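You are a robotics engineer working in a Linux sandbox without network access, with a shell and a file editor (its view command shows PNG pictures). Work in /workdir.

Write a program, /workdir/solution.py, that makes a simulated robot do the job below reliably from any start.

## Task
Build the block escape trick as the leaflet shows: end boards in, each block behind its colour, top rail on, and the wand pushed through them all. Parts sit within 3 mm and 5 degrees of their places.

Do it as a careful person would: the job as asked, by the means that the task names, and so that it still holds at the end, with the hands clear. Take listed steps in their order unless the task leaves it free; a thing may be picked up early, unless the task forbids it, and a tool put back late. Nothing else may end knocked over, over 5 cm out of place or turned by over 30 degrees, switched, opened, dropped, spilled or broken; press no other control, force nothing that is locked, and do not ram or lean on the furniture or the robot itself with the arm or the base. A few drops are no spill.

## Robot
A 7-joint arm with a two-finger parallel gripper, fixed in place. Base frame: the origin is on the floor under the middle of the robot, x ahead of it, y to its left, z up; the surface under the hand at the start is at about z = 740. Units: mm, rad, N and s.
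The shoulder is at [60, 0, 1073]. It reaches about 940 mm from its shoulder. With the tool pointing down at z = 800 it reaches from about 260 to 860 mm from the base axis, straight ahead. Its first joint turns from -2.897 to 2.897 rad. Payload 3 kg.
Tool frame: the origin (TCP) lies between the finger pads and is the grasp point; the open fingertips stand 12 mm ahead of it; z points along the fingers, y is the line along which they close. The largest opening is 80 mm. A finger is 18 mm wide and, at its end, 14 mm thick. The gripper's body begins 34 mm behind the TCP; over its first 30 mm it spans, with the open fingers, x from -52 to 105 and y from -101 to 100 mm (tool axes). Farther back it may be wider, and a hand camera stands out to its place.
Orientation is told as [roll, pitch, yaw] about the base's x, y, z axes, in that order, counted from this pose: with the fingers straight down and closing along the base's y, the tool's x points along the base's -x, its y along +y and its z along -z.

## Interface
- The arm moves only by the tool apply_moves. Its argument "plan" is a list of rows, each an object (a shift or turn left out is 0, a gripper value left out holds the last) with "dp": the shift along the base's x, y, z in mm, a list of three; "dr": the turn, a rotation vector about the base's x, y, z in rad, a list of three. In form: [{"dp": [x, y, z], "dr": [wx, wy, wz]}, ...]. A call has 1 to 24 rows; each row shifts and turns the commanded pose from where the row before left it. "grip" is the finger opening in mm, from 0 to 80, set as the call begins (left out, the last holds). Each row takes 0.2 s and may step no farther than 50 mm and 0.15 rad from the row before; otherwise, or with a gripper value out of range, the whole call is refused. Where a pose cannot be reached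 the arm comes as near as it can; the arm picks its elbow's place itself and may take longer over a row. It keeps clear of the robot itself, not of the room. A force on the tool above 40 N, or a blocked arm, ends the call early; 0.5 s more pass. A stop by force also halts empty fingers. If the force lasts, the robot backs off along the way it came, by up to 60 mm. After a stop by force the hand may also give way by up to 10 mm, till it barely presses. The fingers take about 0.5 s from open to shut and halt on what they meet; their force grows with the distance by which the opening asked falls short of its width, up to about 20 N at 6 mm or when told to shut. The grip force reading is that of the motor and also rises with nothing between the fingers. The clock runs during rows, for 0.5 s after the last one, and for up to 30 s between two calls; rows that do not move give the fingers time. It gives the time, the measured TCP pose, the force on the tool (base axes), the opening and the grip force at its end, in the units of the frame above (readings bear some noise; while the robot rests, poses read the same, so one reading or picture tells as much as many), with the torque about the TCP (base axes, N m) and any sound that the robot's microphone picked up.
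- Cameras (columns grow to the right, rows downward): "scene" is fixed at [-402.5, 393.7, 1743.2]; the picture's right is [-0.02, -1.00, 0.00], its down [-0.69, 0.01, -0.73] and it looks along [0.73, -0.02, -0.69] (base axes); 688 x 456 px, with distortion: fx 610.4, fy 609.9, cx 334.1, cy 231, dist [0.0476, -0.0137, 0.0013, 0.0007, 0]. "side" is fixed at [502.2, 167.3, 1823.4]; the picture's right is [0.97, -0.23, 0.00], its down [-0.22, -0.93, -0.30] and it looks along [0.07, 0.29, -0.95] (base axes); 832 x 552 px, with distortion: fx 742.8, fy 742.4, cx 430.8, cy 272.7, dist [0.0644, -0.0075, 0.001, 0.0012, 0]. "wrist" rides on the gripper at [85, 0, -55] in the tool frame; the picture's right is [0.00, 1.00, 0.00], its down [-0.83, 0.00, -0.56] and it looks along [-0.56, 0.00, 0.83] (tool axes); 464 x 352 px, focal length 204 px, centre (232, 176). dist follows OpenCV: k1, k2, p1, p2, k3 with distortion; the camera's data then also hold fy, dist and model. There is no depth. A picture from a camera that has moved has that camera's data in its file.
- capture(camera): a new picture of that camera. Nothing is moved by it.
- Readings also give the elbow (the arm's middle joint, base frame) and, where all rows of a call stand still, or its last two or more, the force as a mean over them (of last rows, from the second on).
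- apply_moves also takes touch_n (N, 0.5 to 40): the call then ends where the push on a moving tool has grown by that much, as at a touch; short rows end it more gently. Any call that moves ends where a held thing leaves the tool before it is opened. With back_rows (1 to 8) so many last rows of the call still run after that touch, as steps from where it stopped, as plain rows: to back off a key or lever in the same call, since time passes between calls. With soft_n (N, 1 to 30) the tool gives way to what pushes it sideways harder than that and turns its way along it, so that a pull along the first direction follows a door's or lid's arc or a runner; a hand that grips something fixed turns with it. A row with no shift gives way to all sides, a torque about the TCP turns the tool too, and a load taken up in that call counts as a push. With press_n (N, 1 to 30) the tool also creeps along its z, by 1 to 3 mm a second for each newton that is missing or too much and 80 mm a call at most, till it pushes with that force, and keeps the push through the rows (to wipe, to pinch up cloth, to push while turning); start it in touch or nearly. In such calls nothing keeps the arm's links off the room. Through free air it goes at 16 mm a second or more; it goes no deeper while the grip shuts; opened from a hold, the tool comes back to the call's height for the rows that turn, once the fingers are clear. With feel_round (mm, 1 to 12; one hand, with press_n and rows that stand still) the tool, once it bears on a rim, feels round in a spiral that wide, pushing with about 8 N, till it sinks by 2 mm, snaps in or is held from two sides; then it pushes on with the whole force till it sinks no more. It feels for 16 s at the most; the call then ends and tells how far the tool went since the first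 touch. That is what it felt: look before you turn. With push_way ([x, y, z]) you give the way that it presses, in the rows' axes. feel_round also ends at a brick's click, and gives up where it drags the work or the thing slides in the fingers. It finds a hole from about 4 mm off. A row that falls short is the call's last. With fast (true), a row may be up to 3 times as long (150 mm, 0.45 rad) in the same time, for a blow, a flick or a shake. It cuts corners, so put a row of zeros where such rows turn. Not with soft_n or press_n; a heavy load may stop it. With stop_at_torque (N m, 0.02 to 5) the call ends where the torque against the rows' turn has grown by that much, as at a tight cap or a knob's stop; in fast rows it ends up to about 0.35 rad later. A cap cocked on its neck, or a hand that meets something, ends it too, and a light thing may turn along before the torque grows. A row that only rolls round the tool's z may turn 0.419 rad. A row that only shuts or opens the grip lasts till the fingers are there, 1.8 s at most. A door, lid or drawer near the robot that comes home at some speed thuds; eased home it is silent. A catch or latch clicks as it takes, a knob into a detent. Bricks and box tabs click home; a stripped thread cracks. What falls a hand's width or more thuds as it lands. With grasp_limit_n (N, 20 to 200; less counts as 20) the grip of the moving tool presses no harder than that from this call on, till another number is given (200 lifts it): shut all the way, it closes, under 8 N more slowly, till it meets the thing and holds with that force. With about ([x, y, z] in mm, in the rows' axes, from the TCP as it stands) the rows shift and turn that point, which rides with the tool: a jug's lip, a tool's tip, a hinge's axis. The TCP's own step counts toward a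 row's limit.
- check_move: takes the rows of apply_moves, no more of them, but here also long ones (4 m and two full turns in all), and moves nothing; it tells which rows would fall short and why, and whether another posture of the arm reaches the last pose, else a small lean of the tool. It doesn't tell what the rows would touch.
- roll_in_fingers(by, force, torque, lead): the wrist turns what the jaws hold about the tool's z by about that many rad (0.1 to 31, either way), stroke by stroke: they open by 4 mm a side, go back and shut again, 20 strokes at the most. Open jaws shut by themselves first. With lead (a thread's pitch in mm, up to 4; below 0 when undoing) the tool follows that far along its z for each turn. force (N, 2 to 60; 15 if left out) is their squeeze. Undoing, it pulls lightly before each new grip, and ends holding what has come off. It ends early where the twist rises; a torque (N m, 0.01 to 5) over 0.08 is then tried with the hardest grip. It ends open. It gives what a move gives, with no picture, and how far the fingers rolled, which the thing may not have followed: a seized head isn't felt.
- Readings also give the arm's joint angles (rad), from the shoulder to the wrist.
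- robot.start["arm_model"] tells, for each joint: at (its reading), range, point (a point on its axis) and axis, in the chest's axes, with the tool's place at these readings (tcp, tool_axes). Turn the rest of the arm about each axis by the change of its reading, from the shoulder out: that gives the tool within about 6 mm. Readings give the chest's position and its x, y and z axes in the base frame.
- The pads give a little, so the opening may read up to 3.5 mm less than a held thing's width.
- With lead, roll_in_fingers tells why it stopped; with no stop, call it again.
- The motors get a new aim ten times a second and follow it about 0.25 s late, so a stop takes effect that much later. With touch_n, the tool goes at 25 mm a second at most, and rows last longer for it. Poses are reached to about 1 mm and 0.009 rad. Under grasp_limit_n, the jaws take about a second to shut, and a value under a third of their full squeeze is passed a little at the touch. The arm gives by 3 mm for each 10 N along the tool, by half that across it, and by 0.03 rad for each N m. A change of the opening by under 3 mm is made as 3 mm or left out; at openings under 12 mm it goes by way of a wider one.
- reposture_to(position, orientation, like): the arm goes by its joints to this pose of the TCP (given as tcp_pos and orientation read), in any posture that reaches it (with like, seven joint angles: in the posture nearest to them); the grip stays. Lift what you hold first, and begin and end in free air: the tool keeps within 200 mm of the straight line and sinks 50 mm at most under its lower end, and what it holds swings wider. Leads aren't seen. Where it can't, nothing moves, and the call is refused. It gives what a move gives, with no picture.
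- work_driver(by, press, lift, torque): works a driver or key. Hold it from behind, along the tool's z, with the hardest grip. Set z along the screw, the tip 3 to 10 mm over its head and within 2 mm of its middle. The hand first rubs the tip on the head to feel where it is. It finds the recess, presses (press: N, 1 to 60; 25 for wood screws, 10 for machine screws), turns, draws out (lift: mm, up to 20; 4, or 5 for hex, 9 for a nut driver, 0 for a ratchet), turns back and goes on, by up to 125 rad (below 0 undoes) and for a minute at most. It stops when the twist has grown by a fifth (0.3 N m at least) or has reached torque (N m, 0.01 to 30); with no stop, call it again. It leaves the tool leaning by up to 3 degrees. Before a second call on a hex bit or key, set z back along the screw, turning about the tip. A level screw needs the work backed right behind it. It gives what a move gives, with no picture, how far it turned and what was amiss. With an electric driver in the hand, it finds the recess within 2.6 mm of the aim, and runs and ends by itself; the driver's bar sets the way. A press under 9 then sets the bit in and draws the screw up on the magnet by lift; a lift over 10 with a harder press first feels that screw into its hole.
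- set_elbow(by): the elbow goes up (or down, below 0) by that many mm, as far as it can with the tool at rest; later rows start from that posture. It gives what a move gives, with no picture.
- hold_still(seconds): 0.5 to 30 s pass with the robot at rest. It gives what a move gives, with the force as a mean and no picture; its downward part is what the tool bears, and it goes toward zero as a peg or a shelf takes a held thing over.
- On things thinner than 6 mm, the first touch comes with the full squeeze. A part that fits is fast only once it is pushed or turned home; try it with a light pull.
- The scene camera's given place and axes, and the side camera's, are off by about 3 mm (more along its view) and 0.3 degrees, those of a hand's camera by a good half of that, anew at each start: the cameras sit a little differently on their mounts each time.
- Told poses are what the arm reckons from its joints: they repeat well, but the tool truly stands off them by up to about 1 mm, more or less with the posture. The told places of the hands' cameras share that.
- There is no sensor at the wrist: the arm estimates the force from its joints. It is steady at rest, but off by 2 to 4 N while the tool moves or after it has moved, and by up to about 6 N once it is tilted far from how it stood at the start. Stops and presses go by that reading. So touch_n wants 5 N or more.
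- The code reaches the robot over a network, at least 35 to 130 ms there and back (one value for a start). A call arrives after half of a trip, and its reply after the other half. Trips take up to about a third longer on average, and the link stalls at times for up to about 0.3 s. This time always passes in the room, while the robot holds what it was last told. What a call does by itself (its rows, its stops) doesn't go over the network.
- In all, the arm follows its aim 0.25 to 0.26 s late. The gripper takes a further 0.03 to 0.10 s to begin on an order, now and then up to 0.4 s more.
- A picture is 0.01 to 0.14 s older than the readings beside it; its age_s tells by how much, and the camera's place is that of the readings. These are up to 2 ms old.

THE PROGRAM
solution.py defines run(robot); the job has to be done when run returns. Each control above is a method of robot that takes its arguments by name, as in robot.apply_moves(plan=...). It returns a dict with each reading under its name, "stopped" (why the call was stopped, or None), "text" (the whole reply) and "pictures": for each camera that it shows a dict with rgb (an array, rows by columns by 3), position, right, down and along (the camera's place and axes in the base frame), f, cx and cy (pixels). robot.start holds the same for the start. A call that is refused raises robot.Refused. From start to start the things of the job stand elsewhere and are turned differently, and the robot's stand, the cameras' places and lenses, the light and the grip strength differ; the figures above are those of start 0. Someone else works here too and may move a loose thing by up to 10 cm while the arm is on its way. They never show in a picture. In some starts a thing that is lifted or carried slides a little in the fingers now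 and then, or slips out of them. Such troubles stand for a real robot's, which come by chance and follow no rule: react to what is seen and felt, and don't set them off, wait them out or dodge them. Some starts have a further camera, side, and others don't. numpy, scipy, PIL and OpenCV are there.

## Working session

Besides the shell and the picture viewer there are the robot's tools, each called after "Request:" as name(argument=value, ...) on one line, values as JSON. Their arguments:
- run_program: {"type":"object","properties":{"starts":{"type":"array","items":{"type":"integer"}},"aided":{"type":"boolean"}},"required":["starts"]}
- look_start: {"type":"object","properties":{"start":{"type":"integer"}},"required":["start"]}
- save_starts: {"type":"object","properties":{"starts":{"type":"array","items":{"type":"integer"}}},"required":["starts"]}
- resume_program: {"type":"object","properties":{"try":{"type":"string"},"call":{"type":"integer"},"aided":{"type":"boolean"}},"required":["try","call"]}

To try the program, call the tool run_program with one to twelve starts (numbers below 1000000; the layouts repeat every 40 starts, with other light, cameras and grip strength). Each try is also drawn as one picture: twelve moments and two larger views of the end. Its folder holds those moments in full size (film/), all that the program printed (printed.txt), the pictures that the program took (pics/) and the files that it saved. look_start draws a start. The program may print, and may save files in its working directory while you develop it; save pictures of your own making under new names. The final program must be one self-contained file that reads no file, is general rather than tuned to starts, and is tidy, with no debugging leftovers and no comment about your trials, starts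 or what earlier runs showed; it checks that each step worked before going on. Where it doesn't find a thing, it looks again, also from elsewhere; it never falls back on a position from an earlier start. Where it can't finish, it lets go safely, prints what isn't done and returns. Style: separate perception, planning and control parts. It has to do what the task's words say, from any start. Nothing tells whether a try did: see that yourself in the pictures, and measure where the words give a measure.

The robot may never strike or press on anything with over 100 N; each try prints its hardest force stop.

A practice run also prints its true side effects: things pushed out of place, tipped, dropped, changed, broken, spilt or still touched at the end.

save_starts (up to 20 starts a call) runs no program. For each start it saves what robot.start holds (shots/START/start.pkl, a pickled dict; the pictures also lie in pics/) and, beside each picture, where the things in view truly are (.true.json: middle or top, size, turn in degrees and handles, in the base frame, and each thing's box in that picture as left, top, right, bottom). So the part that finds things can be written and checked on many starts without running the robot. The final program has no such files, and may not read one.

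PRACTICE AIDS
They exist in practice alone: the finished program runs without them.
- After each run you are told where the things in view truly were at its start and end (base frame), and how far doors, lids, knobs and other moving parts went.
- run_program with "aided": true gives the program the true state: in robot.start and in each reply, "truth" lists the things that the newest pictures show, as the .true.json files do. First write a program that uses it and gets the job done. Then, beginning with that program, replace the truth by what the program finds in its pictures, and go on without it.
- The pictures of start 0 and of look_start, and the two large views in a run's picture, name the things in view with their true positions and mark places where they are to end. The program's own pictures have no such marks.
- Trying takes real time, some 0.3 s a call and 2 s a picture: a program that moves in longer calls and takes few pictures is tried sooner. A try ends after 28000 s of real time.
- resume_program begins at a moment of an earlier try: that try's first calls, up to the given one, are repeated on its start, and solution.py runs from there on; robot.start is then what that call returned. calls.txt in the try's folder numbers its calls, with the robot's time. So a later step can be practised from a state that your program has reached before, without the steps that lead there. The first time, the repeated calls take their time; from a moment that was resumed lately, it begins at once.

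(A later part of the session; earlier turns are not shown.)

```bash
cd /workdir; cat src/25_scene.py
```

```text
SEATED = 2.5, 4 * DEG


class Sighting:
    """How much the views speak for a shape at a pose: in all (gain), and for each sample in sight (quality)."""

    def __init__(self, shape, pose, views, blockers, match=0.0):
        (self.gain,), (self.sight,) = rate(shape, pose[None], views, 0.5, blockers=blockers)
        self.pose, self.match, self.quality = pose, match, self.gain / max(self.sight, 15)
        self.merit = self.quality + self.match

    @staticmethod
    def of(shape, fit, views, blockers):
        """That of a fit or, if the views clearly bear it out better, that of one of its lookalikes."""
        match = fit.match if fit.seen > 15 else 0.0
        sightings = [Sighting(shape, fit.pose @ other, views, blockers, match) for other in shape.lookalikes]
        return max(sightings, key=lambda one: one.gain - 0.2 * one.sight + 2.0 * (one is sightings[0]))

    def beats(self, other, share, lead):
        return self.gain > other.gain + share * abs(other.gain) + lead


def tip_contrast(pose, view):
    """How plainly, from 0 to 1, a white tip begins where a wand at this pose has one; seen lengthwise, its black looks pale."""
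    surface = WAND_RADIUS * unit(carry(inverse(pose), view.eye) * (0, 1, 1))
    points = np.multiply.outer(np.outer((-1, 1), (WAND_BAND - 10, WAND_BAND + 10)), X) + surface
    found = pick(np.dstack([view.hues()[1], view.free]), view.project(carry(pose, points)), cv2.BORDER_CONSTANT)
    return np.clip((found[:, 1, 0] - found[:, 0, 0]) * found[..., 1].min(1) / 1.5, 0, 1).max()


def workplace(step):
    """Places on a grid over all that lies ahead of the robot."""
    places = disc(np.zeros(2), 1050, step)
    return places[(np.linalg.norm(places, axis=1) > 400) & (np.abs(np.arctan2(*places.T[::-1]) - 0.5) < 1.5)]


class Thing:
    def __init__(self, name, shape):
        self.name, self.shape = name, shape
        self.pose = self.seat = self.whereabouts = None
        self.views, self.places = [], []

    def lose(self, whereabouts):
        self.pose, self.seat, self.views, self.whereabouts = None, None, [], whereabouts[:2].copy()


class Scene:
    """What is known of the things on the table, and of the camera."""

    def __init__(self):
        self.plinth = Thing('plinth', PLINTH)
        self.block_tray, self.wand_tray = Thing('block tray', BLOCK_TRAY), Thing('wand tray', WAND_TRAY)
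        self.basket, self.leaflet = Thing('basket', BASKET), Thing('leaflet', LEAFLET)
        self.boards = [Thing('end board', BOARD) for _ in range(2)]
        self.blocks = {colour: Thing(colour + ' block', shape) for colour, shape in BLOCKS.items()}
        self.rail, self.wand = Thing('top rail', RAIL), Thing('wand', WAND)
        self.furniture = [self.plinth, self.block_tray, self.wand_tray, self.basket, self.leaflet]
        self.parts = [*self.blocks.values(), *self.boards, self.rail, self.wand]
        self.mount, self.cast = np.eye(4), 1.0
        self.overview, self.dots = [], []

    def solids(self, *without):
        things = [t for t in self.furniture + self.parts if t.pose is not None and t not in without]
        return sum((t.shape.solids.at(t.pose) for t in things), Boxes())

    def blockers(self, *things):
        return self.solids(*things, self.block_tray, self.wand_tray).grown(-0.3)

    def outside(self, places):
        """How far places lie outside the space between the robot and the large things, where there may be walls."""
        known = np.concatenate([self.solids(*self.parts).corners()[:, :2], disc(np.zeros(2), 450, 50)])
        borders = ConvexHull(known).equations
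        return (places @ borders[:, :2].T + borders[:, 2]).max(1)

    def seated(self):
        return [part for part in self.parts if part.seat is not None]

    def vacant(self, part):
        """Those of a part's places that no other part is in."""
        return [place for place in part.places if all(other.seat is not place for other in self.parts if other is not part)]

    def loose(self, *without):
        return [part for part in self.parts if part.seat is None and part.pose is not None and part not in without]

    def take_overview(self, views):
        self.overview, self.cast = views, colour_cast(views)
        for view in views:
            view.cast = self.cast

    def calibrate(self, views):
        """Finds how the camera truly sits on the hand, from views of the plinth from several sides."""
        pose = self.plinth.pose
        for group, blur, give in ((views + self.overview, 5, 2.5), (views, 2, 1.0)):
            level = upright(*pose[:2, 3], TABLE + PLINTH_TOP, yaw_of(pose))
            fit = Fit(PLINTH, level, group, slack((10, 10, 0.1), (0.05, 0.05, 3)), blur=blur,
                      mount=slack([give] * 3, [0.08 * give] * 3))
            pose = Sighting.of(PLINTH, fit, group, Boxes()).pose
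        if fit.match > 0.4:
            self.mount = inverse(views[0].told) @ views[0].pose
            self.plinth.pose, self.plinth.views = pose, views
        for view in self.overview:
            view.pose = view.told @ self.mount
        return fit.match > 0.4

    def read_dots(self, views):
        """Notes the colours of the plinth's dots, from one end to the other; tells whether each is plain to see."""
        dots = carry(self.plinth.pose, [(x, DOT_Y, PLINTH_TOP) for x in POCKET_X])
        seen = sum(np.array([pick(view.evidence(colour, 1), view.project(dots), cv2.BORDER_CONSTANT) for colour in BLOCKS])
                   for view in views)
        shares = seen[..., 0] / np.maximum(seen[..., 1], 1)
        order = max(itertools.permutations(range(6)), key=lambda rows: shares[rows, range(6)].sum())
        if shares[order, range(6)].min() < 0.2:
            return False
        self.dots = [list(BLOCKS)[row] for row in order]
        self.plinth.shape = plinth_shape(self.dots)
        return True

    def polish(self, thing, pose, views, blockers):
        """Fits a thing that is near this pose. A part may be askew; print on other things may mislead the fit."""
        shape = thing.shape
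        level = Sighting.of(shape, Fit(shape, pose, views, RESTING, blockers, blur=2.5), views, blockers)
        if thing in self.parts:
            other = Sighting.of(shape, Fit(shape, level.pose, views, ASKEW, blockers, blur=4), views, blockers)
        else:
            other = Sighting(shape, pose, views, blockers, level.match)
        return other if other.beats(level, 0.12, 3) else level

    def adopt(self, thing, poses, views, expected=False):
        """Takes the best of these poses for the thing's, if the views bear it out; a pose in its place counts for more."""
        blockers = self.blockers(thing)
        sightings = [self.polish(thing, pose, views, blockers) for pose in poses]
        best = max(sightings, key=lambda one: one.gain * (1.5 if self.seat_of(thing, one.pose) else 1.0))
        tests = best.quality > thing.shape.least, best.merit > (0.66 if thing in self.parts else 0.5)
        if not (any(tests) if expected else all(tests)):
            return False
        sunk = TABLE - thing.shape.solids.at(best.pose).corners()[:, 2].min() if thing in self.parts else 0
        thing.pose, thing.views = moved(best.pose, max(sunk, 0) * Z), list(views)
        return True

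    def is_backdrop(self, poses):
        """Whether poses are, as the leaflet's is, farther off than the plinth and facing the robot."""
        places, nearest = poses[:, :2, 3], 0 if self.plinth.pose is None else np.linalg.norm(self.plinth.pose[:2, 3])
        return ((unit(places) * poses[:, :2, 1]).sum(1) > 0.5) & (np.linalg.norm(places, axis=1) > nearest)

    def locate(self, thing, views, centre=None, radius=140, leaning=False):
        """Searches the views for a thing, round a centre or everywhere, and in its places on the plinth."""
        if thing is self.plinth and self.seated():
            return self.locate_assembly(views, centre, radius)
        shape = thing.shape
        places = workplace(shape.step) if centre is None else disc(centre, radius, shape.step)
        poses = resting_poses(shape, places, 1.4 * shape.step, shape.rests)
        if thing is self.leaflet:
            poses = poses[self.is_backdrop(poses)]
        if thing not in self.parts:
            return self.adopt(thing, search(shape, poses, shape.step, views)[:3], views)
        ground = Ground(self.solids(thing, *self.loose()))
        groups = [search(shape, ground.settle(shape, poses), shape.step, views, ground)]
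        if leaning:
            step = 1.4 * shape.step
            poses = ground.prop(shape, resting_poses(shape, disc(centre, radius, step), 1.4 * step, shape.leans))
            groups.append(search(shape, poses, step, views, freedoms=(SLIDING, TIPPING)))
        found = [pose for group in groups for pose in group[shape.solids.clearance(group, self.solids(thing)) > -7][:4]]
        seats = [place.pose for place in self.vacant(thing)]
        if seats:
            seats = map(self.in_holes, range(-264, 265, 6)) if thing is self.wand else seats
            blockers = self.blockers(thing)
            found.append(max(seats, key=lambda seat: Sighting(shape, seat, views, blockers).gain))
        return bool(found) and self.adopt(thing, found, views)

    def nearby(self, shape, pose, views, blockers, step=3.0):
        """The best pose within a few steps of this one."""
        changes = steps_of(shape, SLIDING * [[1], [1], [0.7]], step * np.array([0, -1, 1, -2, 2, -3, 3]))
        return search(shape, spun(pose[None], changes)[0], step, views, blockers=blockers)[0]

    def track(self, thing, views):
        """Finds a thing again in new views; tells whether it still is about where it was, as far as they show."""
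        if thing is self.wand and thing.seat and abs(self.wand_offset()) < 40:
            return self.track_in_holes(views)
        before, earlier, blockers = thing.pose, thing.views[-2:], self.blockers(thing)
        if not self.adopt(thing, [before, self.nearby(thing.shape, before, views, blockers)], views, expected=True):
            return Sighting(thing.shape, before, views, blockers).sight < 20
        if earlier and np.linalg.norm(thing.pose[:3, 3] - before[:3, 3]) < 3:
            self.adopt(thing, [thing.pose], earlier + views, expected=True)
        return True

    def track_in_holes(self, views):
        """Finds how far the wand is in, where little more than its tips may show; tells whether it may be there."""
        blockers, offset = self.blockers(self.wand), self.wand_offset()
        stiffness = slack((2, 0.7, 0.7), (0.01, 0.2, 0.2), self.plinth.pose[:3, :3])

        def fitted_near(middle):
            fits = (Fit(WAND, self.in_holes(middle + step), views, stiffness, blockers) for step in (0, -2, 2, -4, 4))
            return max((Sighting.of(WAND, fit, views, blockers) for fit in fits), key=lambda sighting: sighting.merit)

        likeliest = max(offset + np.arange(-100, 101, 2), key=lambda at: Sighting(WAND, self.in_holes(at), views, blockers).gain)
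        firm, slid = fitted_near(offset), fitted_near(likeliest)
        best = slid if slid.quality > WAND.least and slid.beats(firm, 0.1, 3) else firm
        if best.quality > 0.15:
            self.wand.pose = best.pose
        return best.sight < 45 or best.quality > 0.1

    def in_sight(self, thing, view):
        corners = thing.shape.solids.at(thing.pose).corners()
        depths = carry(inverse(view.pose), corners)[:, 2]
        ahead = (depths > 0) & (depths < 280 + 2 * thing.shape.radius)
        hidden = (self.blockers(thing) + view.hand).hide(corners + 2 * Z, view.eye)
        return np.mean(ahead & view.frames(view.project(corners)) & ~hidden) > 0.6

    def refresh(self, things, views):
        """Looks near by for those of the things that the views do not show where they are believed to be."""
        for thing in things:
            showing = [view for view in views if thing.pose is not None and self.in_sight(thing, view)]
            if not showing:
                continue
            shape, earlier, blockers = thing.shape, thing.views, self.blockers(thing)
            old = Sighting(shape, thing.pose, showing, blockers)
            if old.quality < 0.8 * shape.least and self.locate(thing, views, old.pose[:3, 3], 115):
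                if Sighting(shape, thing.pose, views, blockers).gain < 1.5 * max(old.gain, 0) + 12:
                    thing.pose, thing.views = old.pose, earlier

    def assembly(self):
        """The plinth and the parts that are seated in it, as one shape."""
        members = [(thing.shape, inverse(self.plinth.pose) @ thing.pose) for thing in [self.plinth] + self.seated()]
        return joined(members, PLINTH.step, least=0.18)

    def over_assembly(self, whole, pose):
        """What may hide the assembly at a pose: other things, and its own members."""
        return self.blockers(self.plinth, *self.seated()) + whole.solids.at(pose).grown(-ROUNDING)

    def sight_assembly(self, whole, pose, views):
        return Sighting(whole, pose, views, self.over_assembly(whole, pose))

    def locate_assembly(self, views, centre, radius):
        whole, blockers = self.assembly(), self.blockers(self.plinth, *self.seated())
        poses = resting_poses(whole, disc(centre, radius, whole.step), 1.4 * whole.step, whole.rests)
        fits = (Fit(whole, pose, views, RESTING, blockers) for pose in [self.plinth.pose, *search(whole, poses, whole.step, views)[:2]])
        best = max((self.sight_assembly(whole, fit.pose, views) for fit in fits), key=lambda sighting: sighting.gain)
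        if best.quality < whole.least or best.gain < 50:
            return False
        self.move_plinth(best.pose)
        return True

    def track_plinth(self, views):
        """Fits the plinth anew, for it may be nudged and the arm errs in each posture; tells whether it may be there."""
        whole, pose = self.assembly(), self.plinth.pose
        fit = Fit(PLINTH, pose, views, slack((1, 1, 0.7), (0.1, 0.1, 0.15)), self.blockers(self.plinth))
        best = self.sight_assembly(whole, fit.pose if fit.match > 0.45 and apart(fit.pose, pose)[0] < 2.5 else pose, views)
        if best.sight > 120 and best.quality < 0.45:
            near = self.nearby(whole, pose, views, self.over_assembly(whole, pose), step=2.5)
            fit = Fit(whole, near, views, slack((2, 2, 0.7), (0.1, 0.1, 0.5)), self.blockers(self.plinth, *self.seated()))
            nudged = self.sight_assembly(whole, fit.pose, views)
            best = nudged if nudged.quality > 0.27 and nudged.beats(best, 0.25, 20) else best
        self.move_plinth(best.pose)
        return best.sight < 120 or best.quality > 0.12

    def is_shoved(self, before, after):
        """Whether the end board ahead of the wand went along with the camera from one view to the next."""
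        pose = min((board.pose for board in self.boards), key=lambda pose: np.linalg.norm(pose[:3, 3] - before.eye))
        points = carry(pose, spots([0], range(-27, 28), range(-20, 30))['point'])

        def mismatch(share):
            way = share * (after.eye - before.eye)
            return min(before.mismatch(points, after, points + way + aside * pose[:3, 1]) for aside in range(-5, 6))

        return min(mismatch(0.8), mismatch(0.95)) < 0.5 * min(mismatch(0), 1)

    def move_plinth(self, pose):
        for part in self.seated():
            part.pose, part.views = pose @ inverse(self.plinth.pose) @ part.pose, []
        self.plinth.pose = pose

    def in_holes(self, offset):
        """The pose of the wand as it lies in the holes, so far off the middle; an end that stands far out droops."""
        mouth = np.sign(offset) * (SLOT_X + 6)
        droop = np.sign(offset) * np.interp(abs(offset), (123, 135, 158, 178), (0, 1, 1, 4)) * DEG
        return self.plinth.pose @ shift(mouth, 0, WAND_Z) @ turn(Y * droop) @ shift(offset - mouth)

    def levelled_wand(self):
        return WAND.nearest(self.in_holes(0) @ shift(self.wand_offset()), self.wand.pose)

    def wand_offset(self):
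        return (inverse(self.plinth.pose) @ self.wand.pose)[0, 3]

    def seat_of(self, part, pose):
        """The place that a part is in at this pose, if any; the wand has its place once its tip is in a hole."""
        if part is self.wand and part.places:
            axis = carry(inverse(self.in_holes(0)) @ pose, np.outer(np.linspace(-WAND_END, WAND_END, 50), X))
            inmost = axis[np.abs(axis[:, 0]).argmin()]
            inside = abs(inmost[0]) < SLOT_X and np.hypot(*inmost[1:]) < 7 and abs(unit(axis[-1] - axis[0])[0]) > 0.98
            return part.places[0] if inside else None
        return next((p for p in self.vacant(part) if np.less(part.shape.distance(pose, p.pose), SEATED).all()), None)

    def track_held(self, thing, view, doubted):
        """Finds how a thing sits between the fingers; unless that is doubted, it has more likely not slid or swung."""
        shape, axes, blockers = thing.shape, view.tool[:3, :3], self.blockers(thing)

        def slipped(places, swings):
            changes = np.array([(x, 0, z, 0, swing, 0) for x, z in places for swing in swings])
            return view.tool @ spun(np.eye(4)[None], changes)[0] @ inverse(view.tool) @ thing.pose

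        def fitted(start, shifts, turns, blur, handicap):
            found = Sighting.of(shape, Fit(shape, start, [view], slack(shifts, turns, axes), blockers, blur), [view], blockers)
            return found.merit - handicap + (0.3 * tip_contrast(found.pose, view) if shape is WAND else 0), found

        grid = slipped(disc(np.zeros(2), 20, 4), np.arange(-0.55, 0.56, 3.5 / shape.radius))
        starts = list(search(shape, grid, 4.0, [view], freedoms=[np.kron(np.eye(2), axes.T)[[2, 0, 4]]], blockers=blockers)[:3])
        if shape is WAND:
            starts.extend(slipped([(0, 0)], np.array([-9, -6, -3, 3, 6, 9]) * DEG))
        options = [fitted(thing.pose, (1, 0.4, 0.7), (0.5, 0.7, 0.3), 2, handicap=0.07 * doubted),
                   fitted(thing.pose, (3, 0.5, 3), (1, 3, 0.5), 4, handicap=0.07)]
        options += [fitted(start, (3, 0.5, 3), (5, 4, 0.5), 3, handicap=0.17) for start in starts]
        _, best = max(options, key=lambda option: option[0])
        if best.merit < 0.5:
            return False
        thing.pose = best.pose
        return True

    def bare_table(self, places, radius):
        """Which of the places have bare table all round them in the overview."""
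        points = np.insert(places[:, None] + disc(np.zeros(2), radius, radius / 2), 2, TABLE, axis=2)
        seen = sum(pick(view.evidence('oak', 3), view.project(points), cv2.BORDER_CONSTANT) for view in self.overview)
        return (seen[..., 0] > 0.4 * np.maximum(seen[..., 1], 0.5)).all(1)
```

```bash
cd /workdir; cat src/30_planning.py
```

```text
# ======================================================================================
# Planning
# ======================================================================================

SHOULDER = np.array([60.0, 0.0])
COLUMN = (Boxes.rod(TABLE, 930, 82) + Boxes.rod(930, 1250, 135)).at(shift(*SHOULDER) @ turn(-Y * QUARTER))
ROOM = COLUMN + Boxes.spanning((-1500, 1500, -1500, 1500, TABLE - 100, TABLE), (-400, 60, -100, 100, TABLE, 1250))
STANDOFF, LIFT, RELEASE = 70.0, 45.0, 9.0
CRUISE, SURVEY_CLEAR = TABLE + 125, TABLE + 335
MOST_LEAN = 57 * DEG
HANDY = 530.0  # the distance from the shoulder at which the hand is freest


def polar(poses):
    """Poses of the tool as radius, azimuth, height, yaw against the azimuth, pitch and roll."""
    out = poses[..., :2, 3] - SHOULDER
    azimuth = np.arctan2(out[..., 1], out[..., 0])
    axes = poses @ TOOL_DOWN
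    twist = wrap(np.arctan2(axes[..., 1, 0], axes[..., 0, 0]) - azimuth - 45 * DEG) + 45 * DEG
    pitch, roll = -np.arcsin(np.clip(axes[..., 2, 0], -1, 1)), np.arctan2(axes[..., 2, 1], axes[..., 2, 2])
    return np.stack([np.linalg.norm(out, axis=-1), azimuth, poses[..., 2, 3], twist, pitch, roll], -1)


def from_polar(rows):
    return np.array([tool_pose([*(SHOULDER + radius * np.array([np.cos(azimuth), np.sin(azimuth)])), z],
                               azimuth + twist, pitch, roll) for radius, azimuth, z, twist, pitch, roll in rows])


def lean(tools):
    return np.arccos(np.clip(-tools[..., 2, 2], -1, 1))


def effort(starts, goals):
    """A small cost of going from poses to others, by which a plan that is under way is kept."""
    change = np.abs(polar(goals) - polar(starts))
    return 0.1 * change[..., 3] + 0.5 * (change @ (1, 600, 1, 100, 100, 100) > 25)


def outward(point):
    """The azimuth of a point as seen from the shoulder."""
    return np.arctan2(*(point[:2] - SHOULDER)[::-1])


def heading_of(picture):
    """The azimuth of the place on the table that a fixed camera looks at."""
    eye, along = np.array(picture['position']), np.array(picture['along'])
    return np.arctan2(*(eye + along * (TABLE - eye[2]) / along[2])[1::-1])


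def survey_sweeps(heading):
    """Poses from which the camera looks straight down from high up: a first sweep, and two for a second look."""
    def pose(azimuth, radius):
        azimuth = heading + azimuth * DEG
        tool = tool_pose((0, 0, 0), azimuth + QUARTER, CAMERA_TILT)
        return moved(tool, (radius * np.cos(azimuth), radius * np.sin(azimuth), 1170) - (tool @ CAMERA_MOUNT)[:3, 3])

    return [[pose(azimuth, radius) for azimuth in azimuths]
            for radius, azimuths in ((650, (-32, -5, 22, 48)), (560, (62, 35, 8, -19)), (690, (-50, -20, 10, 40)))]


def free_air(tool):
    """A pose high over the table, on the same side and with the same twist, at which the upper arm can stand upright."""
    _, azimuth, _, twist, _, _ = polar(tool)
    return from_polar([(550, azimuth, SURVEY_CLEAR + 25, twist, 0, 0)])[0]


class Reach:
    """The arm's kinematics, with its elbow up."""

    def __init__(self, model, chest, home):
        self.points, self.axes = carry(chest, model['point']), unit(np.array(model['axis']) @ chest[:3, :3].T)
        self.home, self.at = home, np.array(model['at'])
        self.low, self.high = np.array(model['range']).T
        self.low[3], self.high[3], self.low[5] = 0.72, 3.0, 0.1

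    def forward(self, angles):
        poses = np.tile(np.eye(4), (len(angles), 1, 1))
        axes, points = [], []
        for axis, point, change in zip(self.axes, self.points, (angles - self.at).T):
            axes.append(poses[:, :3, :3] @ axis)
            points.append(poses[:, :3, :3] @ point + poses[:, :3, 3])
            link = np.tile(np.eye(4), (len(angles), 1, 1))
            link[:, :3, :3] = Rotation.from_rotvec(np.outer(change, axis)).as_matrix()
            link[:, :3, 3] = point - link[:, :3, :3] @ point
            poses = poses @ link
        poses = poses @ self.home
        return poses, np.concatenate([np.cross(axes, poses[:, :3, 3] - points) / 300, axes], 2).transpose(1, 2, 0)

    def postures(self, goals):
        """The joint angles at these poses, and the indices of those that are out of reach."""
        change = polar(goals) - polar(self.home)
        angles = np.tile([self.at[0], 0.3, 0, 1.9, 0, 0.9, self.at[6]], (len(goals), 1))
        angles[:, 0] += change[:, 1]
        angles[:, 6] -= change[:, 3]
        left = np.arange(len(goals))
        for _ in range(14):
            poses, jacobian = self.forward(angles[left])
            jacobian[:, :, 2] = 0
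            turns = Rotation.from_matrix(goals[left, :3, :3] @ poses[:, :3, :3].transpose(0, 2, 1)).as_rotvec()
            miss = np.hstack([(goals[left] - poses)[:, :3, 3] / 300, turns])
            across = jacobian.transpose(0, 2, 1)
            step = (across @ np.linalg.solve(jacobian @ across + 1e-3 * np.eye(6), miss[..., None]))[..., 0]
            angles[left] += step / np.maximum(1, 2 * np.abs(step).max(1, keepdims=True))
            angles[:, 3] = np.maximum(angles[:, 3], 0.6)
            left = left[np.linalg.norm(miss, axis=1) >= 0.005]
            if not len(left):
                break
        return angles, left

    def margin(self, goals):
        """How far the joints stay from their limits at these poses; below 0 where one is out of reach."""
        angles, unreached = self.postures(goals)
        margin = np.minimum(angles - self.low, self.high - angles).min(1)
        margin[unreached] = -1.0
        return margin


GRASP = np.dtype([('pose', 'f8', (4, 4)), ('width', 'f8'), ('cost', 'f8')])


def both_ways(*amounts):
    return sorted({way * amount for amount in amounts for way in (-1, 1)})


def pinches(axis, width, point, depths, cost=0.0, pitches=(0, 10, 20, 35, 45)):
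    """Poses of the tool in a part's frame that close along an axis; depths tell how far the TCP stays back."""
    square = np.roll(axis, 1)
    angles = sorted({(quarter + pitch) % 360 for quarter in (0, 90, 180, 270) for pitch in both_ways(*pitches)})
    found = []
    for angle, way, (depth, extra) in itertools.product(angles, (-1, 1), depths.items()):
        ahead = turn(axis * angle * DEG)[:3, :3] @ square
        found.append((frame(np.cross(way * axis, ahead), way * axis, ahead, point) @ shift(z=-depth), width, cost + extra))
    return np.array(found, GRASP)


def rolled(grasps, roll):
    """The grasps, turned about the part's length by so many degrees."""
    grasps = grasps.copy()
    grasps['pose'] = turn(X * roll * DEG) @ grasps['pose']
    return grasps


def clear_of(shape, grasps):
    grasps = np.concatenate(grasps)
    return grasps[HAND_BODY.clearance(grasps['pose'], shape.solids) > 5]


def block_grasps(shape):
    depths = {6: 0.0, 9: 0.6, 3: 0.6}
    return clear_of(shape, [pinches(axis, CUBE, 0 * X, depths, cost) for axis, cost in ((X, 1.5), (Y, 0), (Z, 0))])


def board_grasps():
    return clear_of(BOARD, [pinches(X, 12, 7 * Z, {2: 0.0, 6: 0.5}), pinches(Y, 44, 3 * Z, {3: 1.0, 8: 1.3, 13: 2.0})])


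def rail_grasps():
    """The rail is best held near its middle, yet with a mortise in sight; a grasp across its edges adds reach."""
    groups = []
    for x, roll in itertools.product(both_ways(0, 30, 50, 64, 108, 120), both_ways(0, 4, 8, 11, 13, 15)):
        depths = {4: 0.0, 6.5: 0.5} if not roll else {5: 0.0, 8: 0.8}
        group = pinches(Y, 38 + 0.15 * abs(roll), x * X, depths, 0.4 * abs(roll) + 2 * bool(roll), (0, 10, 20, 30))
        towards = x * np.sign(group['pose'][:, 0, 0])
        group['cost'] += (abs(x) / 66) ** 3 + 1.5 * (towards < 45) + 2.5 * (x == 0)
        groups.append(rolled(group[np.abs(group['pose'][:, 2, 2]) > 0.75], roll))
    return clear_of(RAIL, groups)


def wand_grasps(offsets, rolls, depths):
    groups = [pinches(Y, 12, x * X, depths, pitches=(0, 10, 15, 20, 30)) for x in both_ways(*offsets)]
    return clear_of(WAND, [rolled(group[group['pose'][:, 2, 2] < -0.8], roll) for group in groups for roll in rolls])


def threading_grasps():
    """The wand is best held near its middle, and so that the camera sees its far end."""
    grasps = wand_grasps((5, 30, 60, 110), both_ways(0, 10, 20, 30), {4: 0.0, 7.5: 1.0})
    ends = [carry(inverse(pose), -np.sign(pose[0, 0]) * WAND_END * X) for pose in grasps['pose']]
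    hidden = [PALM.grown(margin).hide(np.array(ends), CAMERA_MOUNT[:3, 3]) for margin in (1, 4)]
    grasps['cost'] += (grasps['pose'][:, 0, 3] / 80) ** 2 + 2.5 * hidden[0] + hidden[1]
    return grasps


GRASPS = {BOARD: board_grasps(), RAIL: rail_grasps(), WAND: threading_grasps(),
          **{shape: block_grasps(shape) for shape in BLOCKS.values()}}
PUSHING_GRASPS = wand_grasps((30, 60, 90, 115, 130, 139, 143, 146), both_ways(0, 5, 10, 20), {1: 0.0, 4: 0.2, 7.5: 0.8})


class Load:
    """A thing in the hand, the grasp that holds it, and the pose of the tool that took it up."""

    def __init__(self, thing, grasp):
        self.thing, self.grasp = thing, grasp.copy()
        self.origin, self.misses = thing.pose @ grasp['pose'], 0

    def allow_for(self, error):
        """Takes in that part of the tool's error in grasping which the closing fingers do not take out."""
        move, spin = difference(np.eye(4), error)
        self.grasp['pose'] = self.grasp['pose'] @ shift(move[0], 0, move[2]) @ turn(Y * spin[1])

    def catch(self, tool, width):
        """Takes in that the thing has sunk by about the length of the pads, and is now held at that width."""
        self.grasp['pose'], self.grasp['width'] = inverse(moved(self.pose(tool), -20 * Z)) @ tool, width

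    def pose(self, tool):
        return tool @ inverse(self.grasp['pose'])

    def solids(self):
        return self.thing.shape.solids.at(self.pose(np.eye(4)))


def body(gap, load):
    """The hand and what it holds, in the tool frame."""
    hand = HAND_BODY + fingers(gap)
    return hand + load.solids() if load else hand


class Place:
    """Where a part is to be let go: a pose in the frame of an anchor, or of the base without one.

    The part comes in straight from hover mm back, and is between the walls that take it for the last entry mm.
    It may stop short by the leeway.
    """

    def __init__(self, anchor, local, hover, entry, leeway=2.2, back=Z, cost=0.0):
        self.anchor, self.local, self.local_back = anchor, local, back
        self.hover, self.entry, self.leeway, self.cost, self.misses = hover, entry, leeway, cost, 0

    @property
    def pose(self):
        return self.anchor.pose @ self.local if self.anchor else self.local

    @property
    def back(self):
        return self.anchor.pose[:3, :3] @ self.local_back if self.anchor else self.local_back


def assign_places(scene):
    """Gives each part its places on the plinth, and returns the parts in the leaflet's steps."""
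    plinth = scene.plinth
    slots = [Place(plinth, shift(way * SLOT_X, 0, BOARD_Z), hover=45, entry=12) for way in (-1, 1)]
    for board in scene.boards:
        board.places = slots
    for x, colour in zip(POCKET_X, scene.dots):
        scene.blocks[colour].places = [Place(plinth, shift(x, 0, BLOCK_Z), hover=48, entry=5)]
    scene.rail.places = [Place(plinth, shift(z=RAIL_Z), hover=28, entry=13.5)]
    scene.wand.places = [Place(plinth, shift(way * out, 0, BLOCK_Z), hover=SLOT_X + 28 + WAND_END - out,
                               entry=SLOT_X + 6 + WAND_END - out, leeway=30, back=way * X, cost=out / 40 - 0.5 * way)
                         for way in (-1, 1) for out in (93, 123, 153, 183)]
    blocks = list(scene.blocks.values())
    return [scene.boards, blocks[:3], blocks[3:], [scene.rail], [scene.wand]]


class Planner:
    def __init__(self, scene, reach):
        self.scene, self.reach = scene, reach
        self.failed = []

    def obstacles(self, *without):
        """The room and the things in it; those that are only roughly known are taken as larger."""
        rough = (self.scene.basket, self.scene.leaflet)
        bulky = sum((t.shape.solids.at(t.pose).grown(5) for t in rough if t.pose is not None), ROOM)
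        return bulky + self.scene.solids(*rough, *without)

    def failures(self, poses):
        """How often the hand has failed to get to each of these poses."""
        return sum((np.abs((poses - pose) * (60, 60, 60, 1)).max((-1, -2)) < 8 for pose in self.failed), np.zeros(poses.shape[:-2]))

    def strain(self, stops, widths, wider, obstacles):
        """How awkward each row of tool poses is, with the fingers wider by each of some amounts; infinite if it cannot be."""
        base = 2.5 * lean(stops[:, 0]) + 3 * lean(stops[:, 0]) ** 2 + 2.0 * self.failures(stops).max(1)
        cost = np.tile(base, (len(wider), 1))

        def charge(rows, chosen, measure, least, ample, price):
            chosen = chosen & np.isfinite(rows).any(0)
            if chosen.any():
                room = measure(stops[chosen].reshape(-1, 4, 4)).reshape(-1, stops.shape[1]).min(1)
                lack = np.maximum(ample - room, 0) / (ample - least)
                rows[:, chosen] += np.where(room < least, np.inf, price * (lack + 2 * lack ** 4))

        for (k, extra), width in itertools.product(enumerate(wider), np.unique(widths)):
            charge(cost[k:k + 1], widths == width, lambda poses: fingers(width, extra).clearance(poses, obstacles, 4.0), 0, 4, 1.2)
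        charge(cost, True, lambda poses: HAND_BODY.clearance(poses, obstacles, 10.0), 1, 10, 1.2)
        charge(cost, True, self.reach.margin, 0, 0.15, 0.6)
        return cost

    def picking(self, thing, pose, grasps):
        """The cost of each grasp on a thing that lies at a pose, and the best opening for it."""
        tools, wider = pose @ grasps['pose'], np.array([14, 9, 6])
        stops = np.stack([tools @ shift(z=-back) for back in (0, 25, STANDOFF)] + [moved(tools, LIFT * Z)], 1)
        costs = self.strain(stops, grasps['width'], wider, self.obstacles(thing)) + 0.1 * (14 - wider[:, None])
        return costs.min(0) + grasps['cost'], grasps['width'] + wider[costs.argmin(0)]

    def is_free(self, thing, place):
        scene, solids = self.scene, thing.shape.solids
        return (all(part.seat is not place for part in scene.seated())
                and solids.clearance(place.pose, scene.solids(thing, *scene.seated(), *scene.furniture))[0] > 0
                and solids.clearance(moved(place.pose, place.back * place.hover), self.obstacles(thing))[0] > 3)

    def placing(self, thing, places, grasps, grace=0.0):
        """For each grasp: the least cost of letting the thing go at one of the places, which, and the tool's pose."""
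        obstacles, symmetries = self.obstacles(thing).grown(-grace), np.array(thing.shape.symmetries)
        best, which, goals = np.full(len(grasps), np.inf), np.zeros(len(grasps), int), np.zeros((len(grasps), 4, 4))
        for index, place in enumerate(places):
            tools = place.pose @ symmetries[:, None] @ grasps['pose']
            way, grasp = np.nonzero(lean(tools) < (33 * DEG if thing.shape is WAND else MOST_LEAN))
            if not len(way) or not self.is_free(thing, place):
                continue
            tools = tools[way, grasp]
            hovers = moved(tools, place.back * place.hover)
            stops = np.stack([tools, (tools + hovers) / 2, hovers, moved(hovers, LIFT * Z), tools @ shift(z=-STANDOFF)], 1)
            blind = tools[:, :3, 0] @ place.back < -0.85
            cost = (self.strain(stops, grasps['width'][grasp], [RELEASE], obstacles)[0] + place.cost + 3.0 * blind
                    + effort(thing.pose @ grasps['pose'][grasp], hovers))
            for k in np.nonzero(np.isfinite(cost))[0]:
                if cost[k] < best[grasp[k]]:
                    best[grasp[k]], which[grasp[k]], goals[grasp[k]] = cost[k], index, tools[k]
        return best, which, goals

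    def good_grasps(self, thing, pose, grasps, hand, most=240):
        """Those of the grasps that can be made on the thing at a pose, the easiest first, with costs and openings."""
        grasps = grasps[lean(pose @ grasps['pose']) < MOST_LEAN]
        cost, gaps = self.picking(thing, pose, grasps)
        cost += effort(hand, pose @ grasps['pose'] @ shift(z=-STANDOFF))
        order = np.argsort(cost)[:min(np.isfinite(cost).sum(), most)]
        return grasps[order], cost[order], gaps[order]

    def grasp(self, thing, hand, direct=True, indirect=True):
        """The grasp and the opening by which to take a part to its place or, failing that, to a spare place."""
        grasps, cost, gaps = self.good_grasps(thing, thing.pose, GRASPS[thing.shape], hand)
        if direct and len(grasps):
            total = cost + self.placing(thing, thing.places, grasps)[0]
            if np.isfinite(total.min()):
                return grasps[total.argmin()], gaps[total.argmin()]
        spare = self.spare_place(thing, grasps, cost) if indirect and len(grasps) else None
        return spare and (grasps[spare[1]], gaps[spare[1]])

    @contextlib.contextmanager
    def supposing(self, changes):
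        """Lets some parts be at other poses, or at none, for a while."""
        before = {part: part.pose for part in changes}
        for part, pose in changes.items():
            part.pose = pose
        yield
        for part, pose in before.items():
            part.pose = pose

    def around(self, thing, reach):
        """The loose parts within that distance of the thing or of its places, the nearest first."""
        solids = sum((thing.shape.solids.at(spot.pose) for spot in [thing, *thing.places]), Boxes())
        gaps = {part: part.shape.solids.clearance(part.pose, solids, reach)[0] for part in self.scene.loose()}
        return sorted((part for part in gaps if gaps[part] < reach), key=gaps.get)

    def hindrance(self, thing, hand):
        """A loose part that can be moved and that, alone or together with others, keeps the thing from its place."""
        def frees(group):
            with self.supposing(dict.fromkeys(group)):
                return self.grasp(thing, hand)

        parts = [part for part in self.around(thing, 110.0) if part is not thing]
        parts = [part for part in parts if self.grasp(part, hand, direct=False)] if frees(parts) else []
        groups = [[part] for part in parts] + [parts[:count] for count in range(2, len(parts) + 1)]
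        return next((group[-1] for group in groups if frees(group)), None)

    def drags(self, part, hand):
        """Ways to draw a low part along with the shut fingers on its top, as (cost, part, pose of the tool, shift)."""
        solids, others, found = part.shape.solids, self.obstacles(part), []
        heights = solids.at(part.pose).corners()[:, 2]
        top = np.append(part.pose[:2, 3], heights.max())
        tools = np.array([tool_pose(top, yaw * DEG, pitch * DEG) @ shift(9 * np.sign(pitch), 0, -12)
                          for yaw in range(0, 360, 10) for pitch in both_ways(0, 15, 35)])
        for angle, length in itertools.product(yaw_of(part.pose) + np.arange(16) * np.pi / 8, (20, 35)):
            way = length * np.array([np.cos(angle), np.sin(angle), 0])
            room = solids.clearance([moved(part.pose, share * way + 3 * Z) for share in (0.3, 0.6, 1)], others, 3.0)
            if room.min() > -1 and np.ptp(heights) < 1.4 * CUBE:
                stops = np.stack([moved(tools, step + rise * Z) for step in (0 * way, way) for rise in (0, STANDOFF)], 1)
                cost = self.strain(stops, np.zeros(len(tools)), [0], others)[0] + effort(hand, tools)
                remote = abs(np.linalg.norm((top + way)[:2] - SHOULDER) - HANDY) / 40
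                found.append((cost.min() + remote - 0.3 * room[-1] - length / 20, part, tools[cost.argmin()], way))
        return [drag for drag in found if np.isfinite(drag[0])]

    def drag(self, thing, hand):
        """A way to draw the thing, or a part next to it, aside; if possible so that the thing can then be gripped."""
        rated = [drag for part in self.around(thing, 30.0) for drag in self.drags(part, hand)]
        drags = [drag[1:] for drag in sorted(rated, key=lambda drag: drag[0])]
        for part, tool, way in drags:
            with self.supposing({part: moved(part.pose, way)}):
                if len(self.good_grasps(thing, thing.pose, GRASPS[thing.shape], hand)[0]):
                    return part, tool, way
        return min(drags, key=lambda drag: drag[0] is not thing, default=None)

    def spare_poses(self, thing):
        """Ways to set a thing down on bare table, those that are near and have room first."""
        shape, places = thing.shape, workplace(45)
        places = places[(np.abs(np.linalg.norm(places - SHOULDER, axis=1) - HANDY) < 150) & (self.scene.outside(places) < 0)]
        poses = resting_poses(shape, places[self.scene.bare_table(places, 50)], shape.radius / 4, shape.rests)
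        ends = poses[:, None, :2, 3] + shape.solids.corners()[[0, 7]] @ poses[:, :2, :3].transpose(0, 2, 1)
        poses = poses[self.scene.bare_table(ends.reshape(-1, 2), 25).reshape(-1, 2).all(1)]
        room = shape.solids.clearance(poses, self.scene.solids(thing), 60.0)
        cost = np.linalg.norm(poses[:, :2, 3] - thing.pose[:2, 3], axis=1) - 6 * room
        return poses[[k for k in np.argsort(cost) if room[k] > 25]]

    def spare_place(self, thing, grasps, costs):
        """A place on the table from which the part can go on to its own, or else be set upright first."""
        poses, onward = self.spare_poses(thing)[:150], GRASPS[thing.shape]
        direct = self.placing(thing, thing.places, onward)[0]
        if not np.isfinite(direct).any():
            return None
        standing = [Place(None, pose, hover=LIFT, entry=0) for pose in poses[poses[:, 2, 2] > 0.9][:16]]
        return (self.stopover(thing, poses, grasps, costs, direct)
                or self.stopover(thing, poses, grasps, costs, self.placing(thing, standing, onward)[0]))

    def stopover(self, thing, poses, grasps, costs, onward_costs):
        """The best place, near one of the poses, for changing a grasp for an onward one, and which grasp that is."""
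        onward, found = GRASPS[thing.shape].copy(), []
        onward['cost'] += onward_costs
        onward = onward[np.argsort(onward['cost'])[:np.isfinite(onward['cost']).sum()]]
        for pose in poses:
            usable = onward[lean(pose @ onward['pose']) < MOST_LEAN][:60]
            later = self.picking(thing, pose, usable)[0].min(initial=np.inf)
            if np.isfinite(later):
                places = [Place(None, moved(pose, rise * Z), hover=LIFT, entry=0, leeway=8, cost=rise) for rise in (0, 5, 12)]
                cost, which, _ = self.placing(thing, places, grasps)
                best = (costs + cost).argmin()
                found += [((costs + cost)[best] + later, places[which[best]], best)] if np.isfinite(cost[best]) else []
            if len(found) == 8:
                break
        return min(found, key=lambda f: f[0])[1:] if found else None

    def place(self, load, places):
        """At which of the places to let go of the load, and the tool's pose there; at need the fingers may graze."""
        for grace in (0.0, 1.0):
            cost, which, goals = self.placing(load.thing, places, load.grasp[None], grace)
            if np.isfinite(cost[0]):
                return places[which[0]], goals[0]
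        return None

    def stroke(self, wand, hand):
        """For the wand that is part way in: a grasp on its free end, the opening, and the shift to push it by."""
        way_home = -self.scene.wand_offset() * self.scene.plinth.pose[:3, 0]
        grasps, cost, gaps = self.good_grasps(wand, wand.pose, PUSHING_GRASPS, hand, most=700)
        options = []
        for share in np.linspace(1, 0.2, 5) if len(grasps) else ():
            tools = moved(self.scene.levelled_wand() @ grasps['pose'], share * way_home)
            stops = np.stack([tools, moved(tools, -share * way_home / 2), tools @ shift(z=-STANDOFF)], 1)
            total = cost + self.strain(stops, grasps['width'], [RELEASE], self.obstacles(wand))[0]
            total += np.sqrt(1 - share) * (8 + 30 / np.linalg.norm(share * way_home))
            options += [(total.min(), total.argmin(), share)] if np.isfinite(total.min()) else []
        if not options:
            return None
        _, best, share = min(options)
        return grasps[best], gaps[best], share * way_home

    def viewpoint(self, target, distance, yaw, slant, load):
        """A pose from which the camera sees the target well, about from that distance, side and slant."""
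        options = np.array(list(itertools.product(np.arange(-170, 181, 10) * DEG, (-22, -10, 0, 12, 25), (1, 1.3, 1.7, 2.3))))
        towards = unit(np.array([-np.sin(25 * DEG), 0.5 if load else 0.0, np.cos(25 * DEG)]))
        tools = np.array([tool_pose(target, yaw + side, pitch * DEG)
                          @ shift(*(-CAMERA_MOUNT[:3, 3] - towards * distance * scale)) for side, pitch, scale in options])
        cost = np.abs(options[:, 0]) + 2 * np.abs((25 - options[:, 1]) * DEG - slant) + 2 * options[:, 2]
        cost += 2 * self.failures(tools)
        obstacles = self.obstacles(load and load.thing)
        tall = self.scene.solids(*self.scene.parts, self.scene.plinth, self.scene.block_tray, self.scene.wand_tray)
        cost += 3 * tall.hide((tools @ CAMERA_MOUNT)[:, :3, 3], np.asarray(target, float))
        fine = (body(MAX_GAP, load).clearance(tools, obstacles) > 20) & (self.reach.margin(tools) > 0.08)
        fine &= (tools[:, 2, 3] > CRUISE - 25) & (self.scene.outside(tools[:, :2, 3]) < 50)
        return tools[fine][cost[fine].argmin()] if fine.any() else None

    def path(self, start, goal, gap, load):
        """Poses that lead from one to another, over and round the things between, or None."""
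        a, b = polar(start), polar(goal)
        routes = [[a, b]] if apart(start, goal)[0] < 60 or min(a[2], b[2]) > CRUISE else []
        for rise, radii, steep in itertools.product((-30, 0, 40, 90, 160), ((0, 999), (400, 640), (400, 500)), (0, 70)):
            top = max(a[2], b[2], CRUISE + rise) + max(rise, 0) / 2
            out, back = ([end, [*end[:2], min(end[2] + steep, top), *end[3:]], [np.clip(end[0], *radii), end[1], top, *end[3:]]]
                         for end in (a, b))
            routes.append(out + back[::-1])
        obstacles, hand = self.obstacles(load and load.thing), body(gap, load)
        least = min(6, hand.clearance([start, goal], obstacles).min() - 1)
        rated = []
        for route in routes:
            rows = [a]
            for p, q in zip(np.array(route), np.array(route[1:])):
                run = np.linalg.norm((q - p)[:3] * (1, max(p[0], q[0]), 1))
                spin = np.linalg.norm([(q - p)[1] + (q - p)[3], *(q - p)[4:]])
                rows += list(np.linspace(p, q, int(np.ceil(max(run / 36, spin / 0.13))) + 1)[1:])
            poses = from_polar(rows + [b] * (len(rows) == 1))
            room = hand.clearance(poses, obstacles, 28.0)
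            if room.min() > least:
                low = np.maximum(CRUISE - poses[:, 2, 3], 0) / 30
                rated.append((len(poses) + low.sum() + 6 * (((28 - room) / 14) ** 2).sum(), poses))
        for _, poses in sorted(rated, key=lambda r: r[0]):
            if len(poses) < 3 or self.reach.margin(poses[1:-1]).min() > -0.02:
                return poses[1:]
        return None
```

```bash
cd /workdir; sed -n 1,300p src/40_control.py
```

```text
# ======================================================================================
# Control
# ======================================================================================

TOUCH, GENTLY = 7.0, 2.5
WAND_SLACK = 1.4
NUDGES = 1.5 * np.array([(0, 0), (0, 0), (1, 0), (-1, 0), (0, 1), (0, -1), (1, 1), (-1, -1), (1, -1), (-1, 1)])


class Setback(Exception):
    """A step went wrong in a way that a new look and a new try may mend."""


class Trouble(Exception):
    """The job cannot be finished."""


class Arm:
    """The robot's controls, in terms of poses."""

    def __init__(self, robot):
        self.robot = robot
        self.read(robot.start)
        self.aim = self.pose

    def read(self, reply):
        self.position, self.orientation = reply['tcp_pos'], reply['orientation']
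        self.pose = tool_pose(self.position, *self.orientation[::-1])
        self.gap, self.joints = reply['finger_gap'], reply['joint angles']

    def call(self, control, **arguments):
        """Runs a control that moves, and tells whether it ran to its end."""
        try:
            reply = control(**arguments)
        except self.robot.Refused as refusal:
            raise Setback(f'a move was refused ({refusal})') from refusal
        self.read(reply)
        done = not reply['stopped'] and 'out of reach' not in reply['text']
        if not done:
            self.aim = self.pose
        return done

    def follow(self, poses, step=48.0, **options):
        """Goes through the poses in straight lines, in the robot's whole tenths of a mm; tells whether it got there."""
        rows = []
        for pose in poses:
            move, spin = difference(self.aim, pose)
            count = int(max(np.linalg.norm(move) / step, np.linalg.norm(spin) / 0.145)) + 1
            marks = np.linspace(self.aim[:3, 3], pose[:3, 3], count + 1).round(1)
            rows += [{'dp': dp.tolist(), 'dr': (spin / count).tolist()} for dp in np.diff(marks, axis=0).round(1)]
            self.aim = pose
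        return all(self.call(self.robot.apply_moves, plan=rows[k:k + 24], **options) for k in range(0, len(rows), 24))

    def feel(self, pose, step=5.0):
        """Goes slowly towards a pose, and stops at a touch."""
        return self.follow([pose], step=step, touch_n=TOUCH)

    def press(self, poses, **options):
        """Goes through the poses while it presses lightly downward."""
        self.follow(poses, step=4.0, press_n=5, push_way=[0, 0, -1], **options)
        self.aim = self.pose

    def rebase(self):
        """In free air the tool stands at its aim; if not, a press has shifted the aim that the robot keeps."""
        distance, angle = apart(self.aim, self.pose)
        if distance > 1.8 or angle > 1.2 * DEG:
            self.aim = self.pose

    def settle(self, goal, back, lever):
        """Takes out the error across the way back, also that of a point as far from the tool as the lever."""
        for _ in range(3):
            move, spin = difference(self.pose, goal)
            move -= back * (move @ back)
            if np.linalg.norm(move) + lever * np.linalg.norm(spin) < 0.8:
                break
            aim = displaced(self.aim, 0.6 * move, 0.6 * spin)
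            self.follow([moved(aim, 4 * back), aim])

    def grip(self, gap):
        self.follow([self.aim] * 3, grip=float(gap))

    def holds(self, width):
        return -5.0 < self.gap - width < 3.0

    def is_wound_up(self):
        return abs(self.joints[2]) > 1.2

    def reposture(self, angles):
        self.call(self.robot.set_elbow, by=400)
        self.call(self.robot.reposture_to, position=self.position, orientation=self.orientation, like=angles.tolist())
        self.aim = self.pose

    def picture(self):
        return self.robot.capture(camera='wrist')['pictures']['wrist']


class Builder:
    """Does the job, step by step, and checks each step."""

    def __init__(self, robot):
        start = robot.start
        self.arm, self.scene, self.load = Arm(robot), Scene(), None
        chest = frame(*start['chest axes'], start['chest position'])
        self.planner = Planner(self.scene, Reach(start['arm_model'], chest, self.arm.pose))
        self.heading = heading_of(start['pictures']['scene'])

    # ---------------------------------------------------------------- moving and looking

    def move(self, poses, **options):
        """Goes through poses in free air; where the arm is stopped, it goes a few steps back the way it came."""
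        way = [self.arm.aim, *poses]
        if not self.arm.follow(poses, **options):
            if not self.has_slipped():
                self.planner.failed.append(poses[-1])
                reached = np.argmin([apart(pose, self.arm.pose)[0] for pose in way])
                self.arm.follow(way[:reached][::-1][:4], step=25.0)
            raise Setback('the arm was stopped on its way')
        self.arm.rebase()

    def travel(self, goal, gap=None):
        path = self.planner.path(self.arm.aim, goal, max(gap or 0, self.arm.gap), self.load)
        if path is None:
            self.planner.failed.append(goal)
            raise Setback('there is no clear way')
        self.move([*path, goal], **({'grip': float(gap)} if gap else {}))

    def look(self, held=Boxes()):
        if self.load:
            self.load.thing.pose = self.load.pose(self.arm.pose)
        return View(self.arm.picture(), self.arm.pose, self.arm.gap, self.scene.mount, self.scene.cast, held)

    def look_at(self, target, distance, yaws, slant=32 * DEG):
        """Views of a target, with the camera facing about these ways."""
        views = []
        for yaw in yaws:
            pose = self.planner.viewpoint(target, distance, yaw, slant, self.load)
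            if pose is not None:
                self.travel(pose)
                views.append(self.look(self.load.solids() if self.load else Boxes()))
        return views

    def has_slipped(self):
        """Whether the load is gone; one that the fingers have caught again at another width is taken to have sunk."""
        arm, load = self.arm, self.load
        if load is None or arm.holds(load.grasp['width']):
            return False
        arm.grip(0)
        if arm.gap < 6:
            return True
        load.catch(arm.pose, arm.gap)
        return False

    def persist(self, action, *arguments, tries=4):
        """Runs an action till it goes through without a setback."""
        for _ in range(tries):
            try:
                return action(*arguments)
            except Setback as setback:
                reason = setback
                with contextlib.suppress(Setback):
                    self.recover()
        raise Trouble(reason)

    def recover(self):
        """Lifts the hand clear. After a slip the fingers open first, for the load may be caught behind the pads."""
        arm = self.arm
        if self.has_slipped():
            load, self.load = self.load, None
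            load.thing.lose(load.pose(arm.pose)[:3, 3])
            arm.grip(load.grasp['width'] + RELEASE)
        elif self.load and self.load.thing.seat:
            self.let_go(self.load.thing.pose)
        if arm.aim[2, 3] < CRUISE - 30:
            arm.feel(moved(arm.aim, (CRUISE - 30 - arm.aim[2, 3]) * Z))
        if arm.is_wound_up():
            self.unwind()

    def unwind(self):
        """The arm picks its own postures, and may run a joint to its end; it takes the plain posture again in free air."""
        self.travel(free_air(self.arm.aim))
        (angles,), _ = self.planner.reach.postures(self.arm.aim[None])
        self.arm.reposture(angles)

    # ---------------------------------------------------------------- finding the things

    def survey(self):
        """Looks over the table from above, and finds the large things."""
        scene = self.scene
        self.move([moved(self.arm.aim, max(SURVEY_CLEAR - self.arm.aim[2, 3], 0) * Z)])
        views = []
        for sweep in survey_sweeps(self.heading):
            for pose in sweep:
                self.travel(pose)
                views.append(self.look())
            scene.take_overview(views)
            if all([thing.pose is not None or scene.locate(thing, views) for thing in scene.furniture]):
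                break
        if scene.plinth.pose is None:
            raise Trouble('the plinth was not found')

    def calibrate(self):
        """Looks at the plinth from all sides, to learn its place and how the camera sits on the hand."""
        scene = self.scene
        centre = scene.plinth.pose[:3, 3]
        views = self.look_at(centre, 170, outward(centre) + np.array([2, 1, 0, -1]) * QUARTER)
        if not (views and scene.calibrate(views) and scene.read_dots(views)):
            self.hunt(scene.plinth)
            raise Setback('the plinth is not where it was seen')
        for thing in scene.furniture[1:]:
            if thing.pose is not None:
                scene.adopt(thing, [thing.pose], scene.overview + views)

    def find_parts(self):
        scene = self.scene
        for tray, parts in ((scene.wand_tray, scene.parts[-2:]), (scene.block_tray, scene.parts[:-2])):
            centre = (scene.plinth if tray.pose is None else tray).pose[:3, 3]
            sides = outward(centre) + np.array([-45, 45]) * DEG
            views = (tray is scene.block_tray and self.look_at(centre, 230, sides)) or scene.overview
            for part in parts:
                part.lose(centre)
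                scene.locate(part, views, centre, 60 if tray is scene.wand_tray else 140)
        if scene.basket.pose is not None:
            scene.locate(scene.basket, scene.overview + views, scene.basket.pose[:3, 3], 100)
        self.find_lost_parts()

    def find_lost_parts(self):
        for part in self.scene.parts:
            if part.pose is None:
                self.hunt(part)

    def hunt(self, thing):
        """Looks for a thing round where it was last known to be, then farther and farther off."""
        scene = self.scene
        last = thing.whereabouts if thing.pose is None else thing.pose[:2, 3]
        tiles = workplace(190)
        tiles = sorted(tiles[scene.outside(tiles) < 150], key=lambda tile: np.linalg.norm(tile - last))
        twist = np.clip(polar(self.arm.aim)[3] / DEG - 40, -90, 20)
        for turned, centre in [(0, last), (90, last)] + [(45, tile) for tile in tiles[:14]]:
            sides = outward(centre) + (np.array([0, 80]) + twist + turned) * DEG
            views = self.look_at(np.append(centre, TABLE + 15), 180 + thing.shape.radius, sides)
            if not views:
                continue
            if thing is not scene.plinth and not turned and not scene.track_plinth(views):
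                self.hunt(scene.plinth)
            scene.refresh([scene.block_tray, scene.wand_tray] + scene.loose(thing, self.load and self.load.thing), views)
            if scene.locate(thing, views, centre, leaning=True):
                if thing is scene.plinth or self.is_borne_out(thing, sides.mean()):
                    return
                thing.lose(last)
        raise Trouble(f'the {thing.name} was not found')

    def is_borne_out(self, part, yaw):
        """Whether a part that was found is in its place, or else also shows there in a closer look from that side."""
        part.seat = self.scene.seat_of(part, part.pose)
        views = [] if part.seat else self.look_at(part.pose[:3, 3], 110 + part.shape.radius, [yaw])
        return not views or self.scene.track(part, views)

    def sight_load(self, view):
        if self.has_slipped():
            raise Setback(f'the {self.load.thing.name} slipped out')
        if self.scene.track_held(self.load.thing, view, doubted=self.load.misses > 0):
            self.load.grasp['pose'] = inverse(self.load.thing.pose) @ view.tool

    def check(self, parts, views):
        """Notes which of the parts the views show in their places."""
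        scene = self.scene
        for part in parts:
            if scene.track(part, views):
                part.seat = scene.seat_of(part, part.pose)
            else:
                part.lose(part.pose[:3, 3])

    def inspect(self, parts):
        """Checks the parts from both sides of the plinth; with the wand in, from beyond its ends."""
        plinth, views = self.scene.plinth, []
        out, skew = (WAND_END, 35 * DEG) if self.scene.wand.seat else (0, 0)
        sides = [(way, yaw_of(plinth.pose) + way * QUARTER + skew) for way in (-1, 1)]
        for way, yaw in sorted(sides, key=lambda side: abs(wrap(side[1] - yaw_of(self.arm.aim @ TOOL_DOWN)))):
            views += self.look_at(carry(plinth.pose, (way * out, 0, BLOCK_Z)), 190 - out / 3, [yaw], slant=45 * DEG)
        if not views:
            raise Setback('there is no place from which to look at the plinth')
        if not self.scene.track_plinth(views):
            self.hunt(plinth)
        self.check(parts, views)

    # ---------------------------------------------------------------- taking hold

    def approach(self, thing, plan):
        """Brings the open hand in front of a grasp that was planned on a look from there; returns that plan."""
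        scene = self.scene
        for looks in range(5):
            chosen = plan(thing, self.arm.aim)
            if chosen is None:
                return None
            standoff = thing.pose @ chosen[0]['pose'] @ shift(z=-STANDOFF)
            distance, angle = apart(standoff, self.arm.aim)
            if looks and distance < 20 and angle < 12 * DEG:
                return chosen
            self.travel(standoff, chosen[1])
            view = self.look()
```

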